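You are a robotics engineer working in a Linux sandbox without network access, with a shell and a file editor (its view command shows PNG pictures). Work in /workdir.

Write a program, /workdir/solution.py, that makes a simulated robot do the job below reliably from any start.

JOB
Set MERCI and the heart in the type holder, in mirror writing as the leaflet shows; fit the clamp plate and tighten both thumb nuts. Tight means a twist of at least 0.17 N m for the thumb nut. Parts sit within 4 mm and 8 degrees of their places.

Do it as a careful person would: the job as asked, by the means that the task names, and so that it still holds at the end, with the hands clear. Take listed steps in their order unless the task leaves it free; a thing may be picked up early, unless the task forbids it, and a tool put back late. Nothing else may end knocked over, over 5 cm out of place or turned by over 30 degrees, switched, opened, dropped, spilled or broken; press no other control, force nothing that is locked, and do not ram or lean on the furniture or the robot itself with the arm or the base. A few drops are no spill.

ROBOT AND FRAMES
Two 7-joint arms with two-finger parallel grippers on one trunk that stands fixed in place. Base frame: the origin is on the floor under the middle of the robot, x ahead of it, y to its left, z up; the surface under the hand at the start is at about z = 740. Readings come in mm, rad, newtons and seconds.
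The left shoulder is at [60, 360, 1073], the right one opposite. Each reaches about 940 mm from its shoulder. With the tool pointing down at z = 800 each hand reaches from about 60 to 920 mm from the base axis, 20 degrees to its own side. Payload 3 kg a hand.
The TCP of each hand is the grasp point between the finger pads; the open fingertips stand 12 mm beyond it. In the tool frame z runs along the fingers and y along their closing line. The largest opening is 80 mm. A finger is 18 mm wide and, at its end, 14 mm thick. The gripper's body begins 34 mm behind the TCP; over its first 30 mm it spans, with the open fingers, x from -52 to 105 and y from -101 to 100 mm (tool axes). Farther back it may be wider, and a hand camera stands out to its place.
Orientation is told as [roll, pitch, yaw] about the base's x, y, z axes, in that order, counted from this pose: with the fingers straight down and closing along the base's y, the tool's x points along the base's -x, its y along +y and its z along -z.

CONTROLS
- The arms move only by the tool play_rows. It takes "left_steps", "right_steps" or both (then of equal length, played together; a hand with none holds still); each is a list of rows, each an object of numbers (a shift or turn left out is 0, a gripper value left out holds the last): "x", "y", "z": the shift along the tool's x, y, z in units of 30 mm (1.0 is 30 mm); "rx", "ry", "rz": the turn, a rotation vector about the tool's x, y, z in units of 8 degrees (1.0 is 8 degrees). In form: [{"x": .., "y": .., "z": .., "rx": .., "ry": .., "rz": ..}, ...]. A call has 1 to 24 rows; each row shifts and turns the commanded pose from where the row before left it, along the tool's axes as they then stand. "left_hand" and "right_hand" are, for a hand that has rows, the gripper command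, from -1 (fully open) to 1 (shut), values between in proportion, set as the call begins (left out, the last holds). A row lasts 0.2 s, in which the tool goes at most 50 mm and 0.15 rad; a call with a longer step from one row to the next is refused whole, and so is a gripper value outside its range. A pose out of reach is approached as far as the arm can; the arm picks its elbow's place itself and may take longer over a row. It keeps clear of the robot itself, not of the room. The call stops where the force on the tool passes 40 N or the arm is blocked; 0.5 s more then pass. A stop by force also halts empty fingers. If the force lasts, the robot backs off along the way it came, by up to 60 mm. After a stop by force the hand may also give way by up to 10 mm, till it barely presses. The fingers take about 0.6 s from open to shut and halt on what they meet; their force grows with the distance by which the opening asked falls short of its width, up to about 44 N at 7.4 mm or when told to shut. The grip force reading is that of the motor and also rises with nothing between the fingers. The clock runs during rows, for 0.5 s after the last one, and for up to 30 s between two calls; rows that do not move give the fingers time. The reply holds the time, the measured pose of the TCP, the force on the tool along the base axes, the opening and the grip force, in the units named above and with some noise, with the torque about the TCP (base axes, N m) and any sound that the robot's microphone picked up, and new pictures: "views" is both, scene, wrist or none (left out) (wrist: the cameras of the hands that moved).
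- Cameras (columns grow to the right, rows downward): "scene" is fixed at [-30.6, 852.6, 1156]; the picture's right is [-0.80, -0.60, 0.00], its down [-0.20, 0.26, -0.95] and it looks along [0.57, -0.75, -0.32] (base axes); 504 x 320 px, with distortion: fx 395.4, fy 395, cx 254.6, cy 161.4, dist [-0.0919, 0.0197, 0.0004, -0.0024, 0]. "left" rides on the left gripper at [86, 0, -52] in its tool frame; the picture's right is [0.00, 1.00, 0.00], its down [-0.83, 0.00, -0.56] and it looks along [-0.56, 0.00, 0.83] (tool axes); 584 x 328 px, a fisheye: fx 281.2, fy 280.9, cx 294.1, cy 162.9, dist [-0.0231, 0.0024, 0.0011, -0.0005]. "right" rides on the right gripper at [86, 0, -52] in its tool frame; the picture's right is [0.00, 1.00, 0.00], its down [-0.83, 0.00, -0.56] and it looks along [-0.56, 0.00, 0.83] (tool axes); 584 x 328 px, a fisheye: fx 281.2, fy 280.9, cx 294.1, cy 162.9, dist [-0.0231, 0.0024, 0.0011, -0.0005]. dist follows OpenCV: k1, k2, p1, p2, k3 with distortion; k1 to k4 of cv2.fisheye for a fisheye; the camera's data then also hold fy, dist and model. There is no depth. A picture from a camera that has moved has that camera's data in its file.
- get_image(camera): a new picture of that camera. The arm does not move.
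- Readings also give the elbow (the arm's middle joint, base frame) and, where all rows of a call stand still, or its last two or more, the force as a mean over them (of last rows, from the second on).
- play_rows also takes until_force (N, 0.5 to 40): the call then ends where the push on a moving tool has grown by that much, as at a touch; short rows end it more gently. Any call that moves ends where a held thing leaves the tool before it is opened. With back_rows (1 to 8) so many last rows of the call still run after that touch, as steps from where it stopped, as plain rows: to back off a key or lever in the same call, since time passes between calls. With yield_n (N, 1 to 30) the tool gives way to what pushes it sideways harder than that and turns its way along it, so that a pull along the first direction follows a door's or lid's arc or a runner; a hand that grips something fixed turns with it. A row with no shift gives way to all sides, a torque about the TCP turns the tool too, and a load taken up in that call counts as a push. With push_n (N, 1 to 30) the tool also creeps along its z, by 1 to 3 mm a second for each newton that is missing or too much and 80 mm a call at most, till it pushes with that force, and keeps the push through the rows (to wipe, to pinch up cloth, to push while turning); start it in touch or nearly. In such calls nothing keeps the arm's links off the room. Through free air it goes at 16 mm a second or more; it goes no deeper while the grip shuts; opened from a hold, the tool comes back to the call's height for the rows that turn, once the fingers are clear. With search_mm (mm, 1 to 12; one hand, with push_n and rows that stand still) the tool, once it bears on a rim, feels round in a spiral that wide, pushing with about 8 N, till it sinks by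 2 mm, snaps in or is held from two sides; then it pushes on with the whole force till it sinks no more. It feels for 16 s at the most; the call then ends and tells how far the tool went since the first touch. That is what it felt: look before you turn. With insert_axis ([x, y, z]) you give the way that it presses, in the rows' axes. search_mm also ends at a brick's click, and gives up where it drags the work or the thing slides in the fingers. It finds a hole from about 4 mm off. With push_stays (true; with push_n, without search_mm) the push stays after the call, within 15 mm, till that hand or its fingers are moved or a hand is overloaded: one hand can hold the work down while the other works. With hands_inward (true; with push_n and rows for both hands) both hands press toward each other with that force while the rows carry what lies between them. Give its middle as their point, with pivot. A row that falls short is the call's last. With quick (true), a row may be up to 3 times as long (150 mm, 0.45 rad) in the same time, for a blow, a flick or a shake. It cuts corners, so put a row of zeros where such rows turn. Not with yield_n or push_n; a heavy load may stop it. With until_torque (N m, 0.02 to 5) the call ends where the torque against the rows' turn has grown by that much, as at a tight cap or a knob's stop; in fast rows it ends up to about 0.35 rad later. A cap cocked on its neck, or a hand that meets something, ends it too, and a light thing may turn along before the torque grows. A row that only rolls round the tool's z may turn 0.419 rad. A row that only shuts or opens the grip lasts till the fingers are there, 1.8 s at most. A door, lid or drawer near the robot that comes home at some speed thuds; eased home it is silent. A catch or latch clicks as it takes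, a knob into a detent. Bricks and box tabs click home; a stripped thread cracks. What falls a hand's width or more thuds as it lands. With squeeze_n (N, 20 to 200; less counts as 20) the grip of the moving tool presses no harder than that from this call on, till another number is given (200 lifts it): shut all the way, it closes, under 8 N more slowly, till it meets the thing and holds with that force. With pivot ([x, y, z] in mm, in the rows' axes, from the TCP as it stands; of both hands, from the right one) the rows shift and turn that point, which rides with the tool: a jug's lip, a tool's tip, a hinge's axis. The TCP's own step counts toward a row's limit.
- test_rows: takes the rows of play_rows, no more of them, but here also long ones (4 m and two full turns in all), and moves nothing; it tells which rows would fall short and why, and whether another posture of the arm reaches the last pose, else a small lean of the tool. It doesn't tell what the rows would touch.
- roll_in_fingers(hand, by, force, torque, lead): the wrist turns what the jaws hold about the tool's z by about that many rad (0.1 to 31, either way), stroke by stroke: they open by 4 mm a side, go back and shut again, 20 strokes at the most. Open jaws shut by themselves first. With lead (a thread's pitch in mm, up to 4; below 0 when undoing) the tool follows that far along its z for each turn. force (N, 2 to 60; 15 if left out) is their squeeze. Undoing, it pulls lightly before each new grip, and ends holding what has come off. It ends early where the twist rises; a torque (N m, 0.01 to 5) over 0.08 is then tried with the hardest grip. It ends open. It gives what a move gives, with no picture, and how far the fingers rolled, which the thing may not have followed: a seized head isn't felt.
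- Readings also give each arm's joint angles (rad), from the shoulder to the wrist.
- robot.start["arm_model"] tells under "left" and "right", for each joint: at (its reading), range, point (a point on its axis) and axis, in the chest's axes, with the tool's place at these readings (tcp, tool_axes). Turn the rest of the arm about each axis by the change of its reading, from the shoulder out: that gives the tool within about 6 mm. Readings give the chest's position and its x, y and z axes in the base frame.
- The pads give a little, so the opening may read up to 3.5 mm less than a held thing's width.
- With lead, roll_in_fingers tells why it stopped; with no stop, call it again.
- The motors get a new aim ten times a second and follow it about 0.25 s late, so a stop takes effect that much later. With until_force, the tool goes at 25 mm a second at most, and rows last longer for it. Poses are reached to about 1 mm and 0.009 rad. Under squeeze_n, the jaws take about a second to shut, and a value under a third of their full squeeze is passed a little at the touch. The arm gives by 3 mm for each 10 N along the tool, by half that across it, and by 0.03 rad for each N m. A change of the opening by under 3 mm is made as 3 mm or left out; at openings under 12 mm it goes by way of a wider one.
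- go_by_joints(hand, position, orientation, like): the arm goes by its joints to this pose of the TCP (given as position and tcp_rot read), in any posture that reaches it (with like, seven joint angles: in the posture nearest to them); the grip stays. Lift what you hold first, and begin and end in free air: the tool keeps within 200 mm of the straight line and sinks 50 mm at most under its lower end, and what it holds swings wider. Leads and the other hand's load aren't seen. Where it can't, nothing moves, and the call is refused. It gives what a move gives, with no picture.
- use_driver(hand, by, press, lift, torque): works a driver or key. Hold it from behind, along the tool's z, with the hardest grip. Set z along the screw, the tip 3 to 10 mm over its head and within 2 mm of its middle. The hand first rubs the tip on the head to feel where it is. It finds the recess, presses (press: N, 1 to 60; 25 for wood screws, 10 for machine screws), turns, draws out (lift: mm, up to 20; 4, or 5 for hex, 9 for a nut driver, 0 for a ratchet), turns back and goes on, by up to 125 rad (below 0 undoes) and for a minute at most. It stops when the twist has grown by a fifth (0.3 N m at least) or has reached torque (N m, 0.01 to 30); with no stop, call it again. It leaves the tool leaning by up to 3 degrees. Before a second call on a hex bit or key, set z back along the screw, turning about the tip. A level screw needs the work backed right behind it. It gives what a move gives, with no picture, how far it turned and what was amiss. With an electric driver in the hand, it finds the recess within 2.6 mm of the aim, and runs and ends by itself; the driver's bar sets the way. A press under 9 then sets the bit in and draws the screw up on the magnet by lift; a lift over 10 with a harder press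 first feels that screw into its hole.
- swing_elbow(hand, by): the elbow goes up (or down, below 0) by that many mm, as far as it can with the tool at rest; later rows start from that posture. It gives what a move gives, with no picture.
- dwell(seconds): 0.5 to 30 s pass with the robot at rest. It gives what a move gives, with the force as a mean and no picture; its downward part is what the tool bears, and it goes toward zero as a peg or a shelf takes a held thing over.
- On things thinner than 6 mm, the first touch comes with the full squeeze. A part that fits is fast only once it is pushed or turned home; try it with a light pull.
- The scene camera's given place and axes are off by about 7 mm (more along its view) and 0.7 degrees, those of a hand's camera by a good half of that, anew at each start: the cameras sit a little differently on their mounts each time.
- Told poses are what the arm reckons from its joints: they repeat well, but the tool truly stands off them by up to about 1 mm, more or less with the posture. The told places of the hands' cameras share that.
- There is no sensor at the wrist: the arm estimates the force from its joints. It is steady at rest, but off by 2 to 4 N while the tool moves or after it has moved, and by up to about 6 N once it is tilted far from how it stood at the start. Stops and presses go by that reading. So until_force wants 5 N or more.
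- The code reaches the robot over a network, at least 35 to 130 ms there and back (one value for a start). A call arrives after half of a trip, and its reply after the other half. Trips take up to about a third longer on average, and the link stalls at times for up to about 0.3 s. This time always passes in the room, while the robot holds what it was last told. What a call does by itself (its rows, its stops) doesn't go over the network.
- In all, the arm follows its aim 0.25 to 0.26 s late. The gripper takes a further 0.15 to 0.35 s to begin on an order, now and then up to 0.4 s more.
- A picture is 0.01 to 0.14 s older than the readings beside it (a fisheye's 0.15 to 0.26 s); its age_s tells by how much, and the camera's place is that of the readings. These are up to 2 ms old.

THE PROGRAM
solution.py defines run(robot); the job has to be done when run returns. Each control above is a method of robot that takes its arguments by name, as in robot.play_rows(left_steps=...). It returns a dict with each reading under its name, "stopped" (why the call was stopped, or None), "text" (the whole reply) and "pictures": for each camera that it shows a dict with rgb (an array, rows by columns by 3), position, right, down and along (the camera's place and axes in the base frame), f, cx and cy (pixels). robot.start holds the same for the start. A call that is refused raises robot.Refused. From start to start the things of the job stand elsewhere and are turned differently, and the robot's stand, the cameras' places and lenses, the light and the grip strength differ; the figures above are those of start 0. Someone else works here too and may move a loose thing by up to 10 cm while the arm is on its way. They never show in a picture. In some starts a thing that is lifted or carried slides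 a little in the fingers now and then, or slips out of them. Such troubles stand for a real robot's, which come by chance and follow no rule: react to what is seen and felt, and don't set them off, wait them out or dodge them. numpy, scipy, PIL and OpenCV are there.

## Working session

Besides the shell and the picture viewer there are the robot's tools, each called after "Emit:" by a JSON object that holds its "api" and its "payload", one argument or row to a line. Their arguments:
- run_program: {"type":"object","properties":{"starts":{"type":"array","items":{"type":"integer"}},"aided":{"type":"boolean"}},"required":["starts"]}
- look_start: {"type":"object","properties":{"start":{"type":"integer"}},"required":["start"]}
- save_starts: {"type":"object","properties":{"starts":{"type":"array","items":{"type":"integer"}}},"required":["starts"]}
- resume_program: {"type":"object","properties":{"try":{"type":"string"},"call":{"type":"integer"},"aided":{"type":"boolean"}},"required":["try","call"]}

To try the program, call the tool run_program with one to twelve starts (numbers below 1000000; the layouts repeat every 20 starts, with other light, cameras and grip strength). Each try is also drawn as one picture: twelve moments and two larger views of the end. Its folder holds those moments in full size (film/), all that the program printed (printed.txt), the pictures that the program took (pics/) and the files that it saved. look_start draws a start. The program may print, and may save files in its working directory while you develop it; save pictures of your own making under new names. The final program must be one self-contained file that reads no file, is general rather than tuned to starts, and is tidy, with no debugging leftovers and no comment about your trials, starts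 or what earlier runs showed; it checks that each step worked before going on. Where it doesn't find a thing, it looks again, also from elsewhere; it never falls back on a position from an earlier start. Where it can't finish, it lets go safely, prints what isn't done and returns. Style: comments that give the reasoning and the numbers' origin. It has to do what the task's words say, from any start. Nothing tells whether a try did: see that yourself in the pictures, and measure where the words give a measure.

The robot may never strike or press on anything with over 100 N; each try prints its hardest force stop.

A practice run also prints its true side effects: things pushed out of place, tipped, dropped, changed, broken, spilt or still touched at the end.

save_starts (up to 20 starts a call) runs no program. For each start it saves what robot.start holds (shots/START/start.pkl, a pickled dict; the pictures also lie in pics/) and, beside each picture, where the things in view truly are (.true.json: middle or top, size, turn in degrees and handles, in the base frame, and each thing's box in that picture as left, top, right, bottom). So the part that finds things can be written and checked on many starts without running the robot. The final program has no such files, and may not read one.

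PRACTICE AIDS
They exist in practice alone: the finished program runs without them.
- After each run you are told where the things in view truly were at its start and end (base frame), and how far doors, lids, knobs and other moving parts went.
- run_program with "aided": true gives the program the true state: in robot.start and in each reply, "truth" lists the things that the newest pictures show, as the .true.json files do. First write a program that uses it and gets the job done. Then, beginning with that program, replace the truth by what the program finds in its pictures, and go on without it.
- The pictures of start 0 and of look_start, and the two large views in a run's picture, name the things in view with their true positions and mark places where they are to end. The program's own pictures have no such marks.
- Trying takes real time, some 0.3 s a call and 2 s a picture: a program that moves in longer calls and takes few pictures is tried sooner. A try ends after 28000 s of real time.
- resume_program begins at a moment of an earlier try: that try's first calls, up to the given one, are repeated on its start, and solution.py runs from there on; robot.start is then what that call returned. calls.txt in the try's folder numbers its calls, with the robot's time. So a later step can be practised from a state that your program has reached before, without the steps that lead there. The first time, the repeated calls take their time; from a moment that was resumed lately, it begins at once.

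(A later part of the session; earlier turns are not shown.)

```bash
cd /workdir && cat src/35_parts.py
```

```text
# ----------------------------------------------------------------------------- stamps and nuts

# A stamp's x runs across its letter and y up the letter. It stands on a foot 24 mm deep; its body is 18 mm deep.
WIDTHS = {"M": 19.0, "E": 12.0, "R": 14.0, "C": 15.5, "I": 11.0, "heart": 21.0, "A": 18.0, "L": 10.0}
FOOT, FACE, LETTER_TOP = 8.0, 27.5, 29.0
NUT_RADIUS, NUT_HEIGHT = 12.0, 11.0
NUT_FLIP = frame((0, 0, NUT_HEIGHT), roll=180)

# The middle lines of the strokes, 2.5 mm wide, as they show on the faces: mirrored.
STROKES = {
    "M": [[(-7.2, -6.4), (-7.2, 6.4), (0, -2.4), (7.2, 6.4), (7.2, -6.4)]],
    "E": [[(-4, 6.4), (4, 6.4), (4, -6.4), (-4, -6.4)], [(4, 0), (-2.6, 0)]],
    "R": [[(4.7, -6.4), (4.7, 6.4), (-1.5, 6.4), (-3.7, 5.2), (-4.5, 2.8), (-3.7, 0.6), (-1.5, -0.5), (4.7, -0.5)],
          [(-0.5, -0.5), (-4.7, -6.4)]],
    "C": [[(6 * np.cos(a) - 0.4, 6.4 * np.sin(a)) for a in np.radians(range(-140, 141, 20))]],
    "I": [[(0, -6.4), (0, 6.4)], [(-2.7, 6.4), (2.7, 6.4)], [(-2.7, -6.4), (2.7, -6.4)]],
    "heart": [[(side * x, y) for x, y in ((0, -5.6), (5.8, 0.3), (7, 2.7), (6.2, 5.3), (4, 6.4), (2.2, 5.7), (0, 3.2))]
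              for side in (1, -1)],
    "A": [[(-6.7, -6.4), (0, 6.4), (6.7, -6.4)], [(-4, -2), (4, -2)]],
    "L": [[(2.2, 6.4), (2.2, -6.4), (-2.8, -6.4)]],
}


def stamp_shape(half):
    foot, ledge, waist, face = (rectangle(half, *size) for size in ((12, 0), (12, FOOT), (9, FOOT), (9, FACE)))
    return Shape([Box((-half, half), (-12, 12), (0, FOOT)), Box((-half, half), (-9, 9), (FOOT, FACE))],
                 [foot, ledge, face, *zip(foot[1:], ledge[1:]), *zip(waist[1:], face[1:])], 1.5)


SHAPES = {kind: stamp_shape(width / 2) for kind, width in WIDTHS.items()}
SHAPES["nut"] = Shape([Box((-11.5, 11.5), (-4.8, 4.8), (0, NUT_HEIGHT), frame(yaw=yaw)) for yaw in (0, 45, 90, 135)],
                      [circle(NUT_RADIUS, 0), circle(NUT_RADIUS, NUT_HEIGHT), circle(3, NUT_HEIGHT), circle(3.6, 0)], 1.2,
                      hulls=[np.vstack([circle(NUT_RADIUS, 0), circle(NUT_RADIUS, NUT_HEIGHT)])])
SHAPES["plate"] = PLATE


def marking(kind):
    """Points on a thing's top and how bright each should be: a cream letter on black, or a nut's dark hole."""
    scale, half = 10, 12
    canvas = np.zeros((2 * half * scale,) * 2, np.uint8)
    x, y = np.indices(canvas.shape)[::-1] / scale - half
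    if kind == "nut":
        canvas[np.hypot(x, y) > 3] = 255
        inside, z = np.hypot(x, y) < 7, NUT_HEIGHT
    else:
        lines = [np.int32(np.round(scale * (np.array(line) + half))) for line in STROKES[kind]]
        cv2.polylines(canvas, lines, False, 255, int(2.5 * scale))
        if kind == "heart":
            cv2.fillPoly(canvas, lines, 255)
        inside, z = (np.abs(x) < WIDTHS[kind] / 2 - 0.4) & (np.abs(y) < 8.6), LETTER_TOP - 0.6
    chosen = inside & (np.indices(canvas.shape) % 6 == 0).all(0)
    return np.c_[x[chosen], y[chosen], np.full(chosen.sum(), z)], cv2.GaussianBlur(canvas, (0, 0), 0.5 * scale)[chosen] / 255


MARKINGS = {kind: marking(kind) for kind in [*WIDTHS, "nut"]}


class Patch:
    """The piece of a view round a place, to compare stamps and nuts with. Known neighbours count neither way."""

    def __init__(self, view, place, neighbours):
        self.view, self.origin, self.to_camera = view, view.origin, inverse(view.camera)
        self.scale = view.eye.focal[0] / np.linalg.norm(place - view.origin)
        half = int(34 * self.scale)
        self.corner = np.round(view.project(place)) - half
        self.pixels = self.corner + np.indices((2 * half + 1,) * 2).T
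        behind = apply(view.camera, 1000 * view.eye.rays(self.pixels))
        self.shown = sample(view.part, self.pixels)
        self.face = np.dstack([sample(view.tones, self.pixels)[..., 0], view.sees(behind)]).astype(np.float32)
        # Brass that glares is bleached, so what is overexposed tells nothing either.
        glare = (sample(view.rgb[..., 0], self.pixels) > 248) & (self.shown < 0.9)
        self.seen = view.sees(behind) & ~glare
        black = self.shown > sample(view.yellow, self.pixels) + 0.2
        for box in neighbours:
            self.seen &= ~(box.hides(view.origin, behind) & (black if isinstance(box, Steel) else True))
        self.gain = ((2 * self.shown - 1) * self.seen).astype(np.float32)

    def project(self, pose, points):
        return self.view.eye.pixels(apply(self.to_camera @ pose, points)) - self.corner

    def middle(self, place):
        """The middle of the blot nearest to a place."""
        pixel = self.view.project(place)
        for _ in range(6):
            weights = self.shown * self.seen * (np.linalg.norm(self.pixels - pixel, axis=-1) < 19 * self.scale) + 1e-6
            pixel = np.tensordot(weights, self.pixels, 2) / weights.sum()
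        return pixel

    def outline(self, kind, pose):
        mask = np.zeros(self.gain.shape, np.uint8)
        shape = SHAPES[kind]
        # Blur widens a blot by about 3 %.
        for corners in self.project(pose, shape.middle + 1.03 * (shape.hulls - shape.middle)):
            cv2.fillConvexPoly(mask, cv2.convexHull(np.int32(16 * corners)), 1, cv2.LINE_4, 4)
        return mask

    def covered(self, kind, pose):
        """What an outline covers of the blot, less what it covers of the background; a part shows about 500 mm2."""
        return float(np.vdot(self.gain, self.outline(kind, pose))) / self.scale ** 2 / 500

    def likeness(self, kind, pose):
        """Shared over joint area of an outline and of the blot in and just round it."""
        inside = self.outline(kind, pose)
        near = cv2.dilate(inside, np.ones((int(8 * self.scale) | 1,) * 2))
        return np.sum(self.shown * self.seen * inside) / (np.sum(np.maximum(self.shown, inside) * self.seen * near) + 1)

    def marked(self, kind, pose):
        """Correlation of a thing's marking with what shows there, and how squarely the camera sees that."""
        if kind == "nut" and apply(inverse(pose), self.origin)[2] < 0:
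            pose = pose @ NUT_FLIP
        facing = ramp(unit(self.origin - apply(pose, (0, 0, FACE / 2))) @ pose[:3, 2], 0.5, 0.7)
        points, bright = MARKINGS[kind]
        shown, weights = sample(self.face, self.project(pose, points)).T
        if not facing or weights.mean() < 0.5:
            return 0.0, 0.0
        a, b = (values - values @ weights / weights.sum() for values in (shown, bright))
        return (a * b) @ weights / np.sqrt((a * a) @ weights * ((b * b) @ weights) + 1e-9), facing


def marking_match(kind, pose, patches, enough=1.0):
    """The mean over the views; it is marked down unless they see the top squarely enough, taken together."""
    values, weights = np.array([patch.marked(kind, pose) for patch in patches]).T
    return values @ weights / max(enough, weights.sum())


def coverage(kind, pose, patches):
    return sum(patch.covered(kind, pose) for patch in patches) / len(patches)


def merit(kind, pose, patches):
    """Outline and marking together. The square keeps chance matches of a marking, up to 0.4, from counting much."""
    marked = marking_match(kind, pose, patches)
    return coverage(kind, pose, patches) + 0.5 * marked * abs(marked)


def edge_share(kind, pose, views, neighbours):
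    """The share of a thing's edges that show in the views; each view is allowed a millimetre of error."""
    solid = [box for box in neighbours if not isinstance(box, Steel)]
    return np.mean([align([SHAPES[kind]], pose, [view], ANYHOW / 12, (3, 2), solid)[1] for view in views])


# Which shifts and turns are free, along and about x, y and z.
ALL, SLIDING, LEVEL = (1, 1, 1, 1, 1, 1), (1, 1, 0, 0, 0, 1), (1, 1, 1, 0, 0, 1)


def climb(score, kind, pose, patches, sizes, free=ALL, axes=np.eye(4)):
    """Shift and turn a thing along the free ones of some axes, in steps of the given sizes, while its score grows."""
    best = score(kind, pose, patches)
    own = np.kron(np.eye(2), axes[:3, :3].T @ pose[:3, :3])
    # It turns about its middle or about its top; the latter keeps a marking that fits in place.
    middle = SHAPES[kind].middle
    for size in sizes:
        moves = [frame(pivot) @ nudge(sign * step) @ frame(-pivot)
                 for step in np.diag([size] * 3 + [size / 14] * 3)[np.array(free, bool)] @ own for sign in (1, -1)
                 for pivot in ([middle, 2 * middle] if step[3:].any() else [middle])]
        for _ in range(8):
            before = best
            for move in moves:
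                value = score(kind, pose @ move, patches)
                if value > best:
                    best, pose = value, pose @ move
            if best - before < 1e-3:
                break
    return best, kind, pose


def rested(kind, pose):
    """The nearest pose, with the same middle, in which a thing can rest on level ground."""
    # On its front or back a stamp is tilted by 8 degrees, since its foot stands out.
    sides = circle(1, 0) if kind == "nut" else [(1, 0, 0), (-1, 0, 0), (0, 0.99, -0.14), (0, -0.99, -0.14)]
    up = max(np.vstack([UP, -UP, sides]) @ pose[:3, :3].T, key=lambda way: way[2])
    middle = apply(pose, SHAPES[kind].middle)
    turn = unit(np.cross(up, UP)) * np.arccos(min(1, up[2] / np.linalg.norm(up)))
    return frame(middle) @ nudge(np.r_[0, 0, 0, turn]) @ frame(-middle) @ pose


def resting(kind, turn):
    """A turned thing, shifted so that it touches the origin's level with its middle over the origin."""
    part = Part(kind, turn)
    return frame((*-part.centre[:2], -part.bottom)) @ turn


class Part:
    """A loose thing with its pose and the close views that it was found in."""

    def __init__(self, kind, pose, views=()):
        self.kind, self.pose, self.views = kind, pose, list(views)
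        self.shape = SHAPES[kind]
        self.likeness = self.marked = self.edges = 0.0

    @property
    def centre(self):
        return apply(self.pose, self.shape.middle)

    @property
    def bottom(self):
        return apply(self.pose, self.shape.hulls)[..., 2].min()

    @property
    def named(self):
        """Whether its kind is certain. The outline of a stamp that hides its face tells only about how wide it is."""
        return self.kind not in WIDTHS or self.marked > 0.65

    @property
    def hidden(self):
        """Whether it is a stamp that has to be stood up before its letter can be read."""
        return not self.named and tilt_of(self.pose) > 30

    def boxes(self, grown=0.0):
        return self.shape.at(self.pose, grown)

    def refit(self, views, neighbours, free=SLIDING, axes=np.eye(4)):
        """Correct the pose along the free axes, and tell whether the views show the thing there."""
        if self.kind == "plate":
            self.pose, self.likeness = align([PLATE], self.pose, views, np.where(free, ANYHOW, 1e-5), (14, 9, 5, 3, 2), neighbours)
            return self.likeness > 0.6
        patches = [Patch(view, self.centre, neighbours) for view in views]
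        _, _, self.pose = climb(merit, self.kind, self.pose, patches, (1.6, 0.8, 0.4, 0.2), free, axes)
        self.likeness = min(patch.likeness(self.kind, self.pose) for patch in patches)
        self.marked = marking_match(self.kind, self.pose, patches)
        self.edges = edge_share(self.kind, self.pose, views, neighbours)
        return self.edges + self.likeness + 0.3 * max(0, self.marked) > 1.15

    def settle(self, levels, neighbours):
        """Put a thing that is nearly on one of the levels exactly on it; two views tell height only to 2 mm.

        Tells whether it is a part at all: these show 0.65 or more of their edges, flowers and beads under 0.45.
        """
        lift = min(np.array(levels) - self.bottom, key=abs)
        self.pose = frame((0, 0, lift if abs(lift) < 3.1 else 0)) @ self.pose
        return self.refit(self.views, neighbours) and self.edges > 0.5 and self.bottom > TABLE - 1


def meeting_point(views, place, neighbours):
    """The point nearest to the rays through the middle of the blot at a place."""
    normal, side = 0.01 * np.eye(3), 0.01 * place
    for view in views:
        ray = view.camera[:3, :3] @ view.eye.rays(Patch(view, place, neighbours).middle(place))
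        across = np.eye(3) - np.outer(ray, ray)
        normal, side = normal + across, side + across @ view.origin
    x, y, z = np.linalg.solve(normal, side)
    return np.array([x, y, np.clip(z, TABLE + 5, TABLE + 55)])


def best_of(entries, count):
    return sorted(entries, key=lambda entry: -entry[0])[:count]


def hole_radius(pose, view):
    """The radius of the hole in a nut's face: that of a circle fitted to the strongest edges round its axis."""
    ways, radii = circle(1, 0)[1:], np.arange(1.0, 6.01, 0.1)
    rows, middle = np.c_[ways[:, :2], np.ones(len(ways))], np.array([0, 0, NUT_HEIGHT])
    for _ in range(3):
        tones = sample(view.tones, view.project(apply(pose, middle + ways[:, None] * radii[:, None])))
        edges = radii[3:-3][np.argmax(np.linalg.norm(tones[:, 6:] - tones[:, :-6], axis=-1), 1)]
        x, y, radius = least_squares(lambda fit: rows @ fit - edges, (0, 0, np.median(edges)), loss="cauchy", f_scale=0.3).x
        middle += (x, y, 0)
    return radius


def oriented(pose, views):
    """A nut's pose with z out of its top. It takes the thread only one way up, and its hole tells which.

    That shows a radius of 2.9 mm in the top and of 3.6 mm in the underside.
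    """
    def top_shows(face):
        return sum(3.25 - hole_radius(face, view) for view in views if unit(apply(inverse(face), view.origin))[2] > 0.5) \
            + 0.01 * face[2, 2]

    return max(pose, pose @ NUT_FLIP, key=top_shows)


def recognise(views, centre, neighbours):
    """The stamp or nut with about a given centre that best explains two or more close views.

    A narrow, a middling and a wide stamp are tried on their foot, side, front and face and leaning, and a nut
    flat and on its rim, each at every turn. Into the outlines that fit best go all letters, both ways round.
    """
    patches = [Patch(view, centre, neighbours) for view in views]

    def turned(kinds, rest, yaws):
        poses = [(kind, frame(centre, yaw) @ rest @ frame(-SHAPES[kind].middle)) for kind in kinds for yaw in yaws]
        return best_of([(coverage(kind, pose, patches), kind, pose) for kind, pose in poses], 1)[0][1:]

    rests = [(frame(roll=angle), 180) for angle in (0, 180)]
    rests += [(frame(pitch=angle), 360) for angle in (45, 90)] + [(frame(roll=angle), 360) for angle in (50, 98)]
    outlines = [climb(coverage, *turned(("I", "C", "heart"), rest, range(first, first + 90, 15)), patches, (1.6, 0.8))
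                for rest, period in rests for first in range(0, period, 90)]
    fits = [climb(merit, *turned(["nut"], frame(roll=angle), range(0, 360, 15)), patches, (1.6, 0.8)) for angle in (0, 40, 90)]
    for _, _, pose in best_of(outlines, 5):
        fits += [climb(merit, kind, pose @ frame(yaw=yaw), patches, (1.0,), LEVEL, pose)
                 for kind in WIDTHS for yaw in (0, 180)]
    fits = [climb(merit, *fit[1:], patches, (1.6, 0.8, 0.4)) for fit in best_of(fits, 8)]
    flat = [climb(merit, kind, rested(kind, pose), patches, (1.6, 0.8, 0.4), LEVEL) for _, kind, pose in fits]

    def credit(kind, pose):
        solid = [box for box in neighbours if not isinstance(box, Steel)]
        overlap = max(0, -2 - distance_from(solid, apply(pose, SHAPES[kind].points)).min())
        return 0.5 * edge_share(kind, pose, views, neighbours) - 0.05 * overlap

    # Most things rest flat; one is taken to lean only where that fits clearly better, and not through a neighbour.
    _, kind, pose = best_of([(value - doubt + credit(kind, pose), kind, pose)
                             for doubt, entries in ((0, flat), (0.08, fits)) for value, kind, pose in entries], 1)[0]
    return Part(kind, oriented(pose, views) if kind == "nut" else pose, views)
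```

```bash
cd /workdir && cat src/40_arm.py
```

```text
# ----------------------------------------------------------------------------- the arms

# The hand in tool axes, from its description and from its outline in the other hand's camera.
FINGERTIP = 12.0
HAND_BODY = [
    Box((-24, 24), (-102, 102), (-155, -34)),
    Box((-52, -30), (-16, 16), (-80, -44)),                                     # housing opposite the camera
    Box((-13, 13), (-14, 14), (-13, 13), frame((92, 0, -64), pitch=-34)),       # camera
    Box((26, 80), (-6, 6), (-98, -66)),                                         # its stalk
]
HAND_POINTS = np.vstack([box.surface(12) for box in HAND_BODY])
# The left hand's waiting place, which the right one mirrors: well above the leaflets, which are 265 mm high.
PARKED = (340, 670, 1120, 20, 0, 0)


def finger_boxes(gap):
    """Both fingers at an opening: 14.5 mm thick at the tip, spreading to 27 mm at the root."""
    boxes = []
    for half_width, inner, outer, z in ((9, 0, 14.5, (-8, FINGERTIP)), (10, 8, 20, (-16, -8)), (11, 8, 27, (-34, -16))):
        for side in (-1, 1):
            boxes.append(Box((-half_width, half_width), sorted(side * (gap / 2 + np.array([inner, outer]))), z))
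    return boxes


def hand_points(gap, load=()):
    """Points on the hand, its fingers and the boxes (in tool axes) that it carries."""
    return np.vstack([HAND_POINTS] + [box.surface(4.5) for box in finger_boxes(gap)]
                     + [box.surface(8) for box in load])


def between(a, b, shift, turn):
    """Waypoints from just after a up to b, at most shift mm and turn degrees apart."""
    count = max(1, int(np.ceil(max(np.linalg.norm(b[:3] - a[:3]) / shift, np.linalg.norm(b[3:] - a[3:]) / turn))))
    return [a + (b - a) * i / count for i in range(1, count + 1)]


def along_path(start, path, shift, turn):
    ways = []
    for a, b in zip([start] + list(path), path):
        ways += between(a, b, shift, turn)
    return ways


def rows_through(start, ways):
    """play_rows steps (units of 30 mm and 8 degrees, in tool axes) that lead through waypoints."""
    rows, last = [], tool_frame(start)
    for way in ways:
        pose = tool_frame(way)
        step = inverse(last) @ pose
        turn = Rotation.from_matrix(step[:3, :3]).as_rotvec(degrees=True)
        rows.append(dict(zip(("x", "y", "z", "rx", "ry", "rz"), np.r_[step[:3, 3] / 30, turn / 8].tolist())))
        last = pose
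    return rows


def raised(way, by):
    return way + [0, 0, by, 0, 0, 0]


def turned(way, by):
    return way + [0, 0, 0, by, 0, 0]


def lifted(way, points, extra=0.0):
    """A waypoint raised till the hand's points pass over all but the leaflets: a stamp in the holder is 41 mm high."""
    return raised(way, max(0, TABLE + 48 + extra - apply(tool_frame(way), points)[:, 2].min()))


class Arm:
    """One arm: its readings, its motions and its camera."""

    # Link lengths from arm_model: shoulder to elbow, elbow to wrist, wrist to the hand's axis, and on to the TCP.
    UPPER, FOREARM, CRANK, HAND = 326.6, 392.8, 88.0, 207.0
    FOREARM_BEND = np.arctan2(82.5, 384)
    MAX_ROWS = 24

    def __init__(self, robot, side):
        self.robot, self.side, self.reply = robot, side, robot.start
        self.sign = 1 if side == "left" else -1
        model = robot.start["arm_model"][side]
        self.shoulder = np.array(robot.start["chest position"]) + model["point"][0]
        self.twist_range = np.degrees(model["range"][6])
        self.aim = waypoint(self.pose)
        self.opening = 80.0
        self.load = []
        self.eye = Eye(self.pose, robot.start["pictures"][side])
        self.calibrated = False
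        self.parked_joints = None

    def reading(self, name):
        return np.array(self.reply[f"{self.side}_{name}"])

    @property
    def pose(self):
        roll, pitch, yaw = np.degrees(self.reading("tcp_rot"))
        return tool_frame(np.r_[self.reading("position"), yaw, pitch, roll])

    @property
    def where(self):
        return waypoint(self.pose, self.aim[3])

    @property
    def gap(self):
        return float(self.reading("finger_gap"))

    @property
    def points(self):
        return hand_points(self.gap, self.load)

    def mirrored(self, way):
        """This arm's counterpart of a waypoint of the left arm."""
        return np.array(way, float) * (1, self.sign, 1, self.sign, 1, self.sign)

    # -- what the arm can reach

    def posture(self, way):
        """Elbow, wrist, wrist bend and last joint's angle with the elbow up, which the arm prefers."""
        pose = tool_frame(way)
        axis = pose[:3, 2]
        head = pose[:3, 3] - self.HAND * axis
        back = (self.shoulder - head) * [1, 1, 0]
        for _ in range(4):
            back = unit(back - (back @ axis) * axis)
            wrist = head + self.CRANK * back
            span = np.linalg.norm(wrist - self.shoulder)
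            out = (wrist - self.shoulder) / span
            over = unit(UP - out[2] * out)
            angle = np.arccos(np.clip((span ** 2 + self.FOREARM ** 2 - self.UPPER ** 2)
                                      / (2 * span * self.FOREARM), -1, 1))
            forearm = np.cos(angle + self.FOREARM_BEND) * out - np.sin(angle + self.FOREARM_BEND) * over
            # The small second term keeps the wrist's hinge defined where hand and forearm line up.
            hinge = np.cross(forearm, axis)
            plane = np.cross(over, out)
            hinge = unit(hinge * np.sign(hinge @ plane) + 0.1 * plane)
            back = np.cross(hinge, axis)
        elbow = wrist - self.FOREARM * (np.cos(angle) * out - np.sin(angle) * over)
        bend = np.degrees(np.arctan2(-forearm @ back, forearm @ axis))
        twist = -np.degrees(np.arctan2(np.cross(back, pose[:3, 0]) @ axis, back @ pose[:3, 0]))
        rough = way[3] - self.bearing(way)
        return elbow, wrist, bend, self.sign * (rough + wrap(twist - rough))

    def bearing(self, way):
        return np.degrees(np.arctan2(way[1] - self.shoulder[1], way[0] - self.shoulder[0]))

    def strain(self, way):
        """0 for an easy pose, over 1 where the elbow would have to swing far out, infinite out of reach."""
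        _, wrist, bend, twist = self.posture(way)
        span = np.linalg.norm(wrist - self.shoulder)
        spare = min(twist - self.twist_range[0], self.twist_range[1] - twist)
        # The elbow is straight at a span of 719 mm and folded to its stop at 213 mm.
        if not 140 < span < 705 or spare < -15 or bend < -30:
            return np.inf
        # Far across the body the shoulder joints come to their stops.
        return max(0, (span - 660) / 60) + max(0, (290 - span) / 70) + max(0, (20 - spare) / 20) \
            + max(0, (15 - bend) / 20) + max(0, (-55 - self.sign * self.bearing(way)) / 12)

    def ways_for(self, pose):
        """The waypoints, a whole turn apart, that give a tool pose; the easiest first."""
        way = waypoint(pose)
        ways = [turned(way, by) for by in (-360, 0, 360)]
        ways = [(self.strain(w), i, w) for i, w in enumerate(ways) if abs(w[3] - self.bearing(w)) < 260]
        return [w for strain, _, w in sorted(ways) if strain < np.inf]

    def clearance(self, ways, obstacles, points, give_up=0.0):
        """Least distance of the hand's points, the wrist and the forearm from the obstacles."""
        least = np.inf
        for way in ways:
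            pose = tool_frame(way)
            elbow, wrist, _, _ = self.posture(way)
            hand = apply(pose, points)
            # The links are about 50 mm in radius; 10 mm more allow for another place of the elbow.
            links = np.vstack([apply(pose, [(0, 0, -z) for z in (160, 207, 245)]), np.linspace(wrist, elbow, 6)])
            for box in obstacles:
                least = min(least, box.distance(links).min() - 60)
                if box.distance(way[:3]) < 200:
                    least = min(least, box.distance(hand).min())
            if least < give_up:
                break
        return least

    def reaches(self, path):
        """Ask the robot whether it can follow a path from here, clear of itself."""
        rows = rows_through(self.aim, along_path(self.aim, path, 400, 60))
        if len(rows) > self.MAX_ROWS:
            return False
        try:
            return "fall short" not in self.robot.test_rows(**{f"{self.side}_steps": rows})["text"]
        except self.robot.Refused:
            return False

    def route(self, start, goal, obstacles, points):
        """Free paths to a goal, the shortest first: up, across and down, by way of one more point if need be."""
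        if self.clearance([goal], obstacles, points) < 0:
            return
        options = []
        for extra in (0, 70, 160, 290):
            a, b = lifted(start, points, extra), lifted(goal, points, extra)
            options.append([a, b])
            for dx, dy in itertools.product((0, -70, 70, -150, 150), (0, -120, 120)):
                via = (a + b) / 2 + [dx, dy, 0, 0, 0, 0]
                options.append([a, via, b])
                options.append([a, np.r_[via[:3], a[3:]], np.r_[via[:3], b[3:]], b])

        def length(path):
            ways = np.array([start] + path + [goal])
            return np.linalg.norm(np.diff(ways[:, :3], axis=0), axis=1).sum() + 30 * len(path)

        allowed = max(1.0, self.strain(start), self.strain(goal)) + 0.8
        # The start itself may be a little too near to something that has been seen since.
        least = min(0, self.clearance([start], obstacles, points))
        for path in sorted(options, key=length):
            ways = along_path(path[0], path[1:], 30, 12)
            if max(map(self.strain, ways)) <= allowed and self.clearance(ways, obstacles, points, least) >= least:
                yield [w for w, before in zip(path, [start] + path) if np.abs(w - before).max() > 0.01] + [goal]

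    def path_to(self, goal, obstacles, then=()):
        """A free path from here that the robot agrees to follow, along with some further waypoints."""
        paths = self.route(self.aim, goal, obstacles, self.points)
        return next((path for path in itertools.islice(paths, 6) if self.reaches(path + list(then))), None)

    # -- motions

    def call(self, control, **arguments):
        try:
            self.reply = getattr(self.robot, control)(**arguments)
        except self.robot.Refused as refusal:
            raise Trouble(f"the robot refused a call ({refusal})")
        return self.reply["stopped"]

    def play(self, rows, **options):
        return self.call("play_rows", **{f"{self.side}_steps": rows}, **options)

    def spread(self, opening, **options):
        """Move the fingers and wait for them."""
        if opening != self.opening:
            self.opening = opening
            self.play([{}], **{f"{self.side}_hand": 1 - opening / 40}, **options)

    def move(self, path, shift=40.0, look=False):
        """Follow waypoints through free air; with look, end at rest and return the camera's view."""
        ways = along_path(self.aim, path, shift, min(8.0, shift / 2))
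        # A picture is up to 0.26 s old and the arm 0.25 s late: one more row lets both catch up.
        ways += ways[-1:] * look
        for first in range(0, len(ways), self.MAX_ROWS):
            part = ways[first:first + self.MAX_ROWS]
            views = "wrist" if look and first + self.MAX_ROWS >= len(ways) else "none"
            # After fast rows the arm may still lag by some mm; then it gets one more.
            for part in (part, part[-1:]):
                stopped = self.play(rows_through(self.aim, part), views=views)
                self.aim = part[-1]
                miss = self.where - self.aim
                if stopped or np.linalg.norm(miss[:3]) < 3:
                    break
            if stopped or np.linalg.norm(miss[:3]) > 6 or np.abs(miss[3:]).max() > 3:
                log("miss", stopped, miss, self.aim, self.reading("joint angles") * 57.3)
                self.aim = self.where
                if stopped:
                    raise Trouble(f"the {self.side} arm was {stopped}")
                raise Stalled(f"the {self.side} arm did not get where it was sent")
        # The robot does not tell its commanded pose. Poses scatter evenly about it, so a running
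        # mean of the misses keeps the two from drifting apart after stops.
        self.aim = self.aim + 0.25 * miss
        return View(self.eye, self.pose, self.gap, self.reply["pictures"][self.side]) if look else None

    def follow(self, path, look=False):
        view = self.move(path, 25.0 if self.load else 45.0, look)
        # An elbow that had to swing out stays there, in the way of the room and the other arm, unless it is brought back.
        if self.strain(self.aim) < 0.3 and self.reading("elbow")[2] < self.posture(self.aim)[0][2] - 40:
            log("swing", self.side, self.aim, self.reading("elbow"), self.posture(self.aim)[0])
            self.call("swing_elbow", hand=self.side, by=300)
        return view

    def go(self, goal, obstacles, look=False):
        path = self.path_to(goal, obstacles)
        if path is None:
            self.park(obstacles)
            path = self.path_to(goal, obstacles)
        if path is None:
            raise Trouble(f"the {self.side} arm has no free way")
        return self.follow(path, look)

    def park(self, obstacles):
        """Go to the side and into the usual posture, since the joints can wind toward their stops."""
        goal = self.mirrored(PARKED)
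        # Where it can't get there, it rises as far as it can, and is then free to go by its joints.
        for path in (self.path_to(goal, obstacles), None):
            with suppress(Stalled):
                self.follow(path or [np.r_[self.aim[:2], goal[2], self.aim[3:]]])
                break
        if self.parked_joints is None:
            self.parked_joints = self.reading("joint angles")
        if np.abs(self.aim - goal).max() > 5 or np.abs(self.reading("joint angles") - self.parked_joints).max() > 0.5:
            log("unwind", self.side, self.aim, self.reading("joint angles") * 10)
            self.call("go_by_joints", hand=self.side, position=goal[:3].tolist(),
                      orientation=np.radians(goal[:2:-1]).tolist(), like=self.parked_joints.tolist())
            self.aim = waypoint(self.pose)

    def press(self, goal, shift=2.0, force=6.0):
        """Creep toward a goal till something resists, and tell how far short of it the tool is.

        The force estimate wanders by up to 4 N; short rows keep the overshoot of a stop to a few N.
        """
        ways = between(self.aim, goal, shift, 3.0)
        for first in range(0, len(ways), self.MAX_ROWS):
            part = ways[first:first + self.MAX_ROWS]
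            if self.play(rows_through(self.aim, part), until_force=force):
                self.aim = self.where
                break
            self.aim = part[-1]
        return float(np.linalg.norm(self.where[:3] - goal[:3]))

    def rise(self, extra=0.0, look=False):
        """Go straight up, clear of the things on the table."""
        return self.move([lifted(self.aim, self.points, extra)], 15.0, look)

    def viewpoint(self, target, distance, yaw, pitch):
        """The tool pose at which the camera looks straight at a target from a distance."""
        pose = tool_frame([0, 0, 0, yaw, pitch, 0])
        pose[:3, 3] = target - apply(pose @ self.eye.mount, (0, 0, distance))
        return pose
```

```bash
cd /workdir && cat src/50_bench.py src/60_grips.py
```

```text
# ----------------------------------------------------------------------------- the table

BOARD = TABLE + 6                                       # the top of the type board and of the plate's rest

# From the +x end of the slot, every letter's top toward the handle: that is the leaflet's mirror writing.
WORD = ("M", "E", "R", "C", "I", "heart")
SPARES = [kind for kind in WIDTHS if kind not in WORD]
NUTS = ("nut 1", "nut 2")
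# A nut slides 4 mm over the stud's tip and then runs down a thread of 1 mm pitch to the plate.
NUT_STARTED, NUT_HOME, PITCH = STUD_TIP - 4, RIM + PLATE_THICKNESS, 1.0


def seats():
    """Where each part is to end in the holder. The letters stand close; the heart has the 3.5 mm that are left over."""
    places, end = {}, SLOT_LENGTH / 2
    for name in WORD[:-1]:
        places[name] = (end - WIDTHS[name] / 2, 0, SLOT_FLOOR)
        end -= WIDTHS[name]
    places[WORD[-1]] = ((end - SLOT_LENGTH / 2) / 2, 0, SLOT_FLOOR)
    places["plate"] = (0, 0, RIM)
    places.update(zip(NUTS, [(x, 0, NUT_HOME) for x in (STUD_X, -STUD_X)]))
    return {name: frame(place) for name, place in places.items()}


SEATS = seats()


def doubtful(views, points):
    """How many points may lie inside something: they show in the views, but never against the table or over a board."""
    seen, free = np.zeros((2, len(points)), bool)
    for view in views if len(points) else ():
        here, pixels = view.sees(points), view.project(points)
        seen |= here
        free |= here & (sample(view.table, pixels) + sample(view.wood, pixels) * (points[:, 2] > BOARD + 0.5) > 0.5)
    return int(np.sum(seen & ~free))


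class Bench:
    """What is known of the table and of the things on it."""

    def __init__(self, views):
        self.first_views = views
        self.views = views          # the latest survey
        self.holder = None
        self.ribs = []
        self.fitted = {}            # the parts in the holder, by the names of their seats
        self.loose = []             # the other parts that have been recognised
        self.spots = []             # places with something of brass that has not been looked at closely
        self.clutter = []           # and those where it was neither a stamp nor a nut
        self.bumps = []             # where and how high the fingertips met something on their way down
        points = grid((120, 600), (-500, 500), TABLE)
        self.front = points[0, np.argmax(np.median(chart(views, points, "table"), 0) > 0), 0]
        # The table is 700 mm deep. A wall stands behind it, and reels 60 mm high along its last 130 mm.
        self.fixtures = [Box((self.front + depth, 1500), (-1500, 1500), (0, top))
                         for depth, top in ((-10, TABLE), (555, TABLE + 70), (680, 2000))]
        self.leaflets = []
        for score, pose in match(views, grid((self.front + 250, self.front + 560), (-1150, 1150), TABLE),
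                                 LEAFLET_PATTERN, np.arange(-130, -49, 2.5)):
            if score > 0.5 and all(apart(pose, other) > 400 for other in self.leaflets):
                self.leaflets.append(align([LEAFLET], pose, views, ON_LEVEL)[0])
        self.fixtures += [box for pose in self.leaflets for box in LEAFLET.at(pose, 14)]

    def area(self, z):
        return grid((self.front - 20, self.front + 600), (-800, 800), z)

    @property
    def known(self):
        return [*self.fitted.values(), *self.loose]

    def move_holder(self, pose):
        for part in self.fitted.values():
            part.pose = pose @ inverse(self.holder) @ part.pose
        self.holder = pose

    def parts(self, but=None, grown=0.0):
        return [box for part in self.known if part is not but for box in part.boxes(grown)]

    def levels(self, place):
        """The heights that a stamp or nut may rest on at a place."""
        on_holder = HEAD.at(self.holder).distance(np.r_[place[:2], TABLE + 1]) < 0
        return TABLE + np.array([SLOT_FLOOR, RIM, NUT_HOME]) if on_holder else np.array([TABLE, BOARD])

    def neighbours(self, place, but=None):
        """The boxes of known things that can show right beside a place."""
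        boxes = self.parts(but, 0.8) + [box.at(self.holder, 1.0) for box in HANDLE] + [HEAD.at(self.holder)]
        return [box for box in boxes if box.distance(place) < 80]

    def obstacles(self, but=None, margin=2.0):
        unknown = [Box((-16, 16), (-16, 16), (0, 36), frame((*spot[:2], TABLE))) for spot in self.spots + self.clutter]
        if self.holder is None:
            return self.fixtures
        return self.fixtures + self.ribs + HOLDER.at(self.holder, margin) + self.parts(but, margin) + unknown + [
            # The work places to either side hold things up to 140 mm high, 730 mm or more from the holder.
            Box((0, 1500), y + self.holder[1, 3], (0, TABLE + 160)) for y in np.array([(-2000, -680), (680, 2000)])]

    def fit_holder(self, views, plated, hidden, shift=0):
        """The holder's pose in close views, and the share of its edges that show there."""
        hidden = self.parts(self.fitted.get("plate")) + list(hidden)
        # The plate's edges run right beside the holder's, so both are fitted together.
        plate = PLATE.moved(SEATS["plate"])
        pose, share = align([HOLDER] + plated * [plate], self.holder @ frame((shift, 0, 0)), views, ON_LEVEL, (12, 8, 5, 3, 2), hidden)
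        if plated:
            # The plate has some play across the row.
            pose, _ = align([HOLDER], pose, views, ON_LEVEL * (0.003, 1, 1, 1, 1, 1), (3, 2), hidden + plate.at(pose, 0.8))
        return pose, share

    def holder_places(self):
        """Where the holder may be: (score, pose), the likeliest first. It is on the work place before the robot, and moves little."""
        points = grid((self.front, self.front + 560), (-420, 420), TABLE + 16)
        places = [(score + 0.2 * (self.holder is not None and apart(pose, self.holder) < 130), pose)
                  for score, pose in match(self.views, points, HOLDER_PATTERN, range(0, 360, 5))]
        return best_of(places, 3)

    def plate_places(self):
        """Where the plate may be, the likeliest first: on its rest, on the table or on top of the stamps."""
        places = [(score, frame((0, 0, z)) @ pose) for z in (RIB_TOP, 0, SLOT_FLOOR + LETTER_TOP)
                  for score, pose in match(self.views, self.area(TABLE + z + PLATE_THICKNESS), PLATE_PATTERN, range(0, 180, 5))[:2]]
        return [pose for _, pose in best_of(places, 4)]

    def find_spots(self):
        """Forget the parts that the survey no longer shows in their place, and list the other small yellow things."""
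        self.loose = [part for part in self.loose
                      if part.kind == "plate" or chart(self.views, part.centre[None, None], "part")[0, 0] > 0]
        head, known = HEAD.at(self.holder), [box.at(self.holder) for box in HANDLE]
        known += [box for part in self.known if part.kind != "plate" for box in part.boxes()]
        radius = np.linalg.norm(grid((-27, 28), (-27, 28), 0), axis=-1)
        disc, ring = radius < 7, (radius > 20) & (radius < 28)
        kernel = (disc / disc.sum() - ring / ring.sum()).astype(np.float32) / 2
        self.spots, self.clutter = [], []
        # The lower plane cuts whatever lies on the table or on a board, the upper one what lies on the holder.
        for z, reach in ((TABLE + 10, 620), (TABLE + 27, 15)):
            points = self.area(z)
            yellow = chart(self.views, points, "yellow")
            yellow[distance_from(known, points) < 8] = -1
            for at in peaks(cv2.filter2D(yellow, -1, kernel, borderType=cv2.BORDER_REPLICATE), 0.4, 12):
                place = points[at]
                if 0 < head.distance(place) < reach and distance_from(self.fixtures[1:], place) > -4 \
                        and all(np.hypot(*(place - spot)[:2]) > 17 for spot in self.spots):
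                    self.spots.append(place)
        self.spots.sort(key=lambda spot: np.linalg.norm(spot - self.holder[:3, 3]))

    def free_places(self, part):
        """Places on the bare table with room all round for a part and the hand, some way apart, near the holder first."""
        points = self.area(TABLE)
        things = self.obstacles(part)[1:] + [box for pose in self.leaflets for box in LEAFLET.at(pose, 60)]
        bare = (chart(self.views, points, "table") > 0.3) & (distance_from(things, points + 10 * UP) > 0)
        room = CELL * cv2.distanceTransform(np.pad(bare, 1).astype(np.uint8), cv2.DIST_L2, 5)[1:-1, 1:-1]
        spare = room - (90 if part.kind == "plate" else 42)
        score = np.minimum(spare, 33) - 0.1 * np.linalg.norm(points - self.holder[:3, 3], axis=-1) - 1000 * (spare < 0)
        places = []
        while len(places) < 10 and score.max() > -500:
            places.append(points[np.unravel_index(np.argmax(score), score.shape)])
            score[np.linalg.norm(points - places[-1], axis=-1) < 70] = -1000
        return places

# ----------------------------------------------------------------------------- grips

# The fingers open this much wider than a thing, since its place is known to about 1 mm; less where it is cramped.
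PLAY, LEAST_PLAY = 9.0, 5.0


@cache
def sides(kind):
    """The pairs of faces to hold a thing by: (a frame between them, their half sizes along its x and z, their distance).

    The first two are the front and the back, for either way round of the hand.
    """
    if kind not in WIDTHS:
        height, width = (NUT_HEIGHT, 2 * NUT_RADIUS) if kind == "nut" else (PLATE_THICKNESS, 40.0)
        return [(frame((0, 0, height / 2), yaw), 4, height / 2, width) for yaw in (0, 180)]
    half = WIDTHS[kind] / 2
    return [(frame((0, 0, (FOOT + FACE) / 2), yaw), half, (FACE - FOOT) / 2, 18.0) for yaw in (0, 180)] \
        + [(frame((0, 0, FACE / 2), yaw), 9, FACE / 2, 2 * half) for yaw in (90, 270)] \
        + [(frame((0, 0, LETTER_TOP / 2), roll=roll), half, 7, LETTER_TOP) for roll in (90, -90)]


@cache
def grip_places(kind, side, pitch, flush):
    """Where on a thing the TCP may be for one of its sides and a pitch of the tool, and each place's cost.

    By its front and back a stamp is held clear of its foot. With flush, the fingers also stay behind its
    +x side, so that it can go right up to the stamp before it.
    """
    middle, half_x, half_z, _ = sides(kind)[side]
    keep_off = []
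    if kind in WIDTHS and side < 2:
        keep_off = [(x, 0, FOOT + 2) for x in np.linspace(-half_x, half_x, 15)]
        keep_off += flush * [(half_x - 1.5, 0, z) for z in np.arange(FOOT, LETTER_TOP + 1)]
    keep_off = apply(inverse(middle), np.reshape(keep_off, (-1, 3)))
    places = np.array([(x, 0, z) for x in np.arange(-20, 20.1, 0.5) for z in np.arange(-22, 22.1, 0.5)])
    axes = (frame(pitch=pitch) @ FINGERS_DOWN)[:3, :3]

    def under_finger(points, length):
        x, _, z = np.moveaxis((points @ axes)[None] - (places @ axes)[:, None], -1, 0)
        return (np.abs(x) < 9) & (z < FINGERTIP) & (z > FINGERTIP - length)

    ticks = np.linspace(-0.9, 0.9, 10)
    area = under_finger(np.array([(half_x * u, 0, half_z * v) for u in ticks for v in ticks]), 18).mean(1) * 4 * half_x * half_z
    # 150 mm2 of pad hold any of the things safely; then the middle is best, and high is better than low.
    cost = 3 * ramp(area, 150, 0) + 0.03 * np.abs(places[:, 0]) - 0.002 * places[:, 2]
    good = (area > 22) & ~under_finger(keep_off, 46).any(1)
    places, cost = places[good], cost[good]
    if kind == "plate" and not flush:
        # The pads can bear its weight far off its middle, too.
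        shifts = np.repeat(np.arange(-60, 61, 30), len(cost))
        places, cost = np.tile(places, (5, 1)) + np.outer(shifts, (1, 0, 0)), np.tile(cost, 5) + np.abs(shifts) / 50
    order = np.argsort(cost)
    return apply(middle, places[order]), cost[order]


def scattered(places, usable, count, spacing):
    """The indices of the first few usable places that lie some way apart."""
    chosen = []
    while usable.any() and len(chosen) < count:
        chosen.append(np.argmax(usable))
        usable = usable & (np.linalg.norm(places - places[chosen[-1]], axis=1) > spacing)
    return chosen


def grips(part, goal, fine, cramped):
    """Ways to hold a part as it lies and as it is to end: (cost, the part's pose, the tool's pose in its frame, width).

    Fine grips are those for the holder: fingers in front of and behind the row, and nearly upright.
    For a cramped part more places on it are tried.
    """
    kind = part.kind
    count = 1 if kind == "nut" else 2 if fine else len(sides(kind))
    pitches = (0, -10, 10, -20, 20) if fine or kind == "plate" else range(-180, 180, 4)
    # A nut is the same at every turn, the plate and the I are after half a turn.
    spins = [frame(yaw=yaw) for yaw in range(0, 360, {"nut": 15, "plate": 180, "I": 180}.get(kind, 360))]
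    goal_level = Part(kind, goal).bottom
    # The fingertips go down to what the part rests on, or else stay above a board or the holder's rim beside it.
    levels = [part.bottom] + [level for level in (BOARD, TABLE + RIM + 1) if level > part.bottom + 1]
    for spin, side, pitch in itertools.product(spins, range(count), pitches):
        middle, _, _, width = sides(kind)[side]
        pose, turn = part.pose @ spin, frame(-middle[:3, 3]) @ middle @ frame(pitch=pitch) @ FINGERS_DOWN
        here, there = (pose @ turn)[2, :3], (goal @ turn)[2, :3]
        # Leaning by over 53 degrees the wrist would touch the table, and far sooner about x, where the hand is wide.
        if max(here[2], there[2]) > -0.6 or abs(here[1]) > 0.55 or abs(there[1]) > 0.2:
            continue
        places, costs = grip_places(kind, side, pitch, fine)
        fingers = np.vstack([box.corners() for box in finger_boxes(width + PLAY)])

        def room(at, up, level):
            lowest = min((fingers @ up).min() - 1, (HAND_POINTS @ up).min() - 5)
            return apply(at, places)[:, 2] + lowest >= level - 0.01

        ending = room(goal, there, goal_level)
        tries, spacing = 6 if cramped else 1, 25 if kind == "plate" else 4
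        for index in {i for level in levels for i in scattered(places, ending & room(pose, here, level), tries, spacing)}:
            lean = np.degrees(np.arccos(-np.array([here[2], there[2]]).clip(-1, 1)))
            yield costs[index] + lean @ (0.02, 0.06 if fine else 0.02), pose, frame(places[index]) @ turn, width


class Plan:
    """How an arm takes a part (in a pose alike to its own) and where it puts it."""

    def __init__(self, arm, part, pose, grip, width, opening, pick, goal, place):
        self.arm, self.part, self.pose, self.grip, self.width, self.opening = arm, part, pose, grip, width, opening
        self.pick, self.goal, self.place = pick, goal, place


def approach(way, points):
    """Where the open hand starts down to a waypoint, along its pads' plane."""
    closing = tool_frame(way)[:3, 1]
    along = UP - closing[2] * closing
    return way + np.r_[along / along[2] * max(30, lifted(way, points, 1)[2] - way[2]), 0, 0, 0]


def best_plan(bench, part, goals, efforts, fine=False, cramped=False):
    """The cheapest way to move a part to one of some goals, which differ by shift and yaw only, or None.

    efforts gives, for each arm, a function that tells what it costs to start at a waypoint. Round a cramped
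    part the fingers may brush its neighbours, which give way at a few N.
    """
    if not goals:
        return None
    things = bench.obstacles(part, 0.0)[1:]
    # A plan may cost up to 30, so two bumps at a place rule out going as deep there, unless nothing else helps.
    play, margin, per_bump = (LEAST_PLAY, -1.0, 2) if cramped else (PLAY, 1.5, 15)

    def risk(arm, way, points, views, least):
        top = approach(way, points)
        gap = arm.clearance([way, (way + top) / 2, top], things, points, least)
        if gap < least or arm.strain(top) > 2 or arm.clearance([way], bench.fixtures[:1], HAND_POINTS) < 2 \
                or arm.clearance([top], bench.obstacles(part), points) < 0:
            return np.inf
        hand = apply(tool_frame(way), points)
        bumps = sum(np.hypot(*(way[:2] - bump[:2])) < 40 and hand[:, 2].min() < bump[2] for bump in bench.bumps)
        # The things on the other work places are lower than 33 mm.
        low = hand[(hand[:, 2] < TABLE + 33) & (HEAD.at(bench.holder).distance(hand) > 30)]
        return 0.4 * max(0, 4 - gap) + 2 * max(0, 0.4 - gap) + 0.1 * doubtful(views, low) + per_bump * bumps

    picks = [(cost + effort(way), arm, pose, grip, width, way) for cost, pose, grip, width in grips(part, goals[0], fine, cramped)
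             for arm, effort in efforts.items() for way in arm.ways_for(pose @ grip)]
    best, least, ends = None, 30.0, {}
    for cost, arm, pose, grip, width, pick in sorted(picks, key=lambda entry: entry[0]):
        if cost >= least:
            break
        points = hand_points(width + play)
        cost += risk(arm, pick, points, part.views, margin)
        if cost >= least:
            continue
        key = arm, grip.tobytes()
        if key not in ends:
            ends[key] = [(2 * arm.strain(way) + 0.005 * rank, goal, way)
                         for rank, goal in enumerate(goals) for way in arm.ways_for(goal @ grip)]
        for more, goal, place in sorted(((c + abs(way[3] - pick[3]) / 400, goal, way) for c, goal, way in ends[key]),
                                        key=lambda entry: entry[0]):
            if cost + more < least:
                total = cost + more + risk(arm, place, points, bench.views, 0.4)
                if total < least:
                    best, least = Plan(arm, part, pose, grip, width, width + play, pick, goal, place), total
    return best
```

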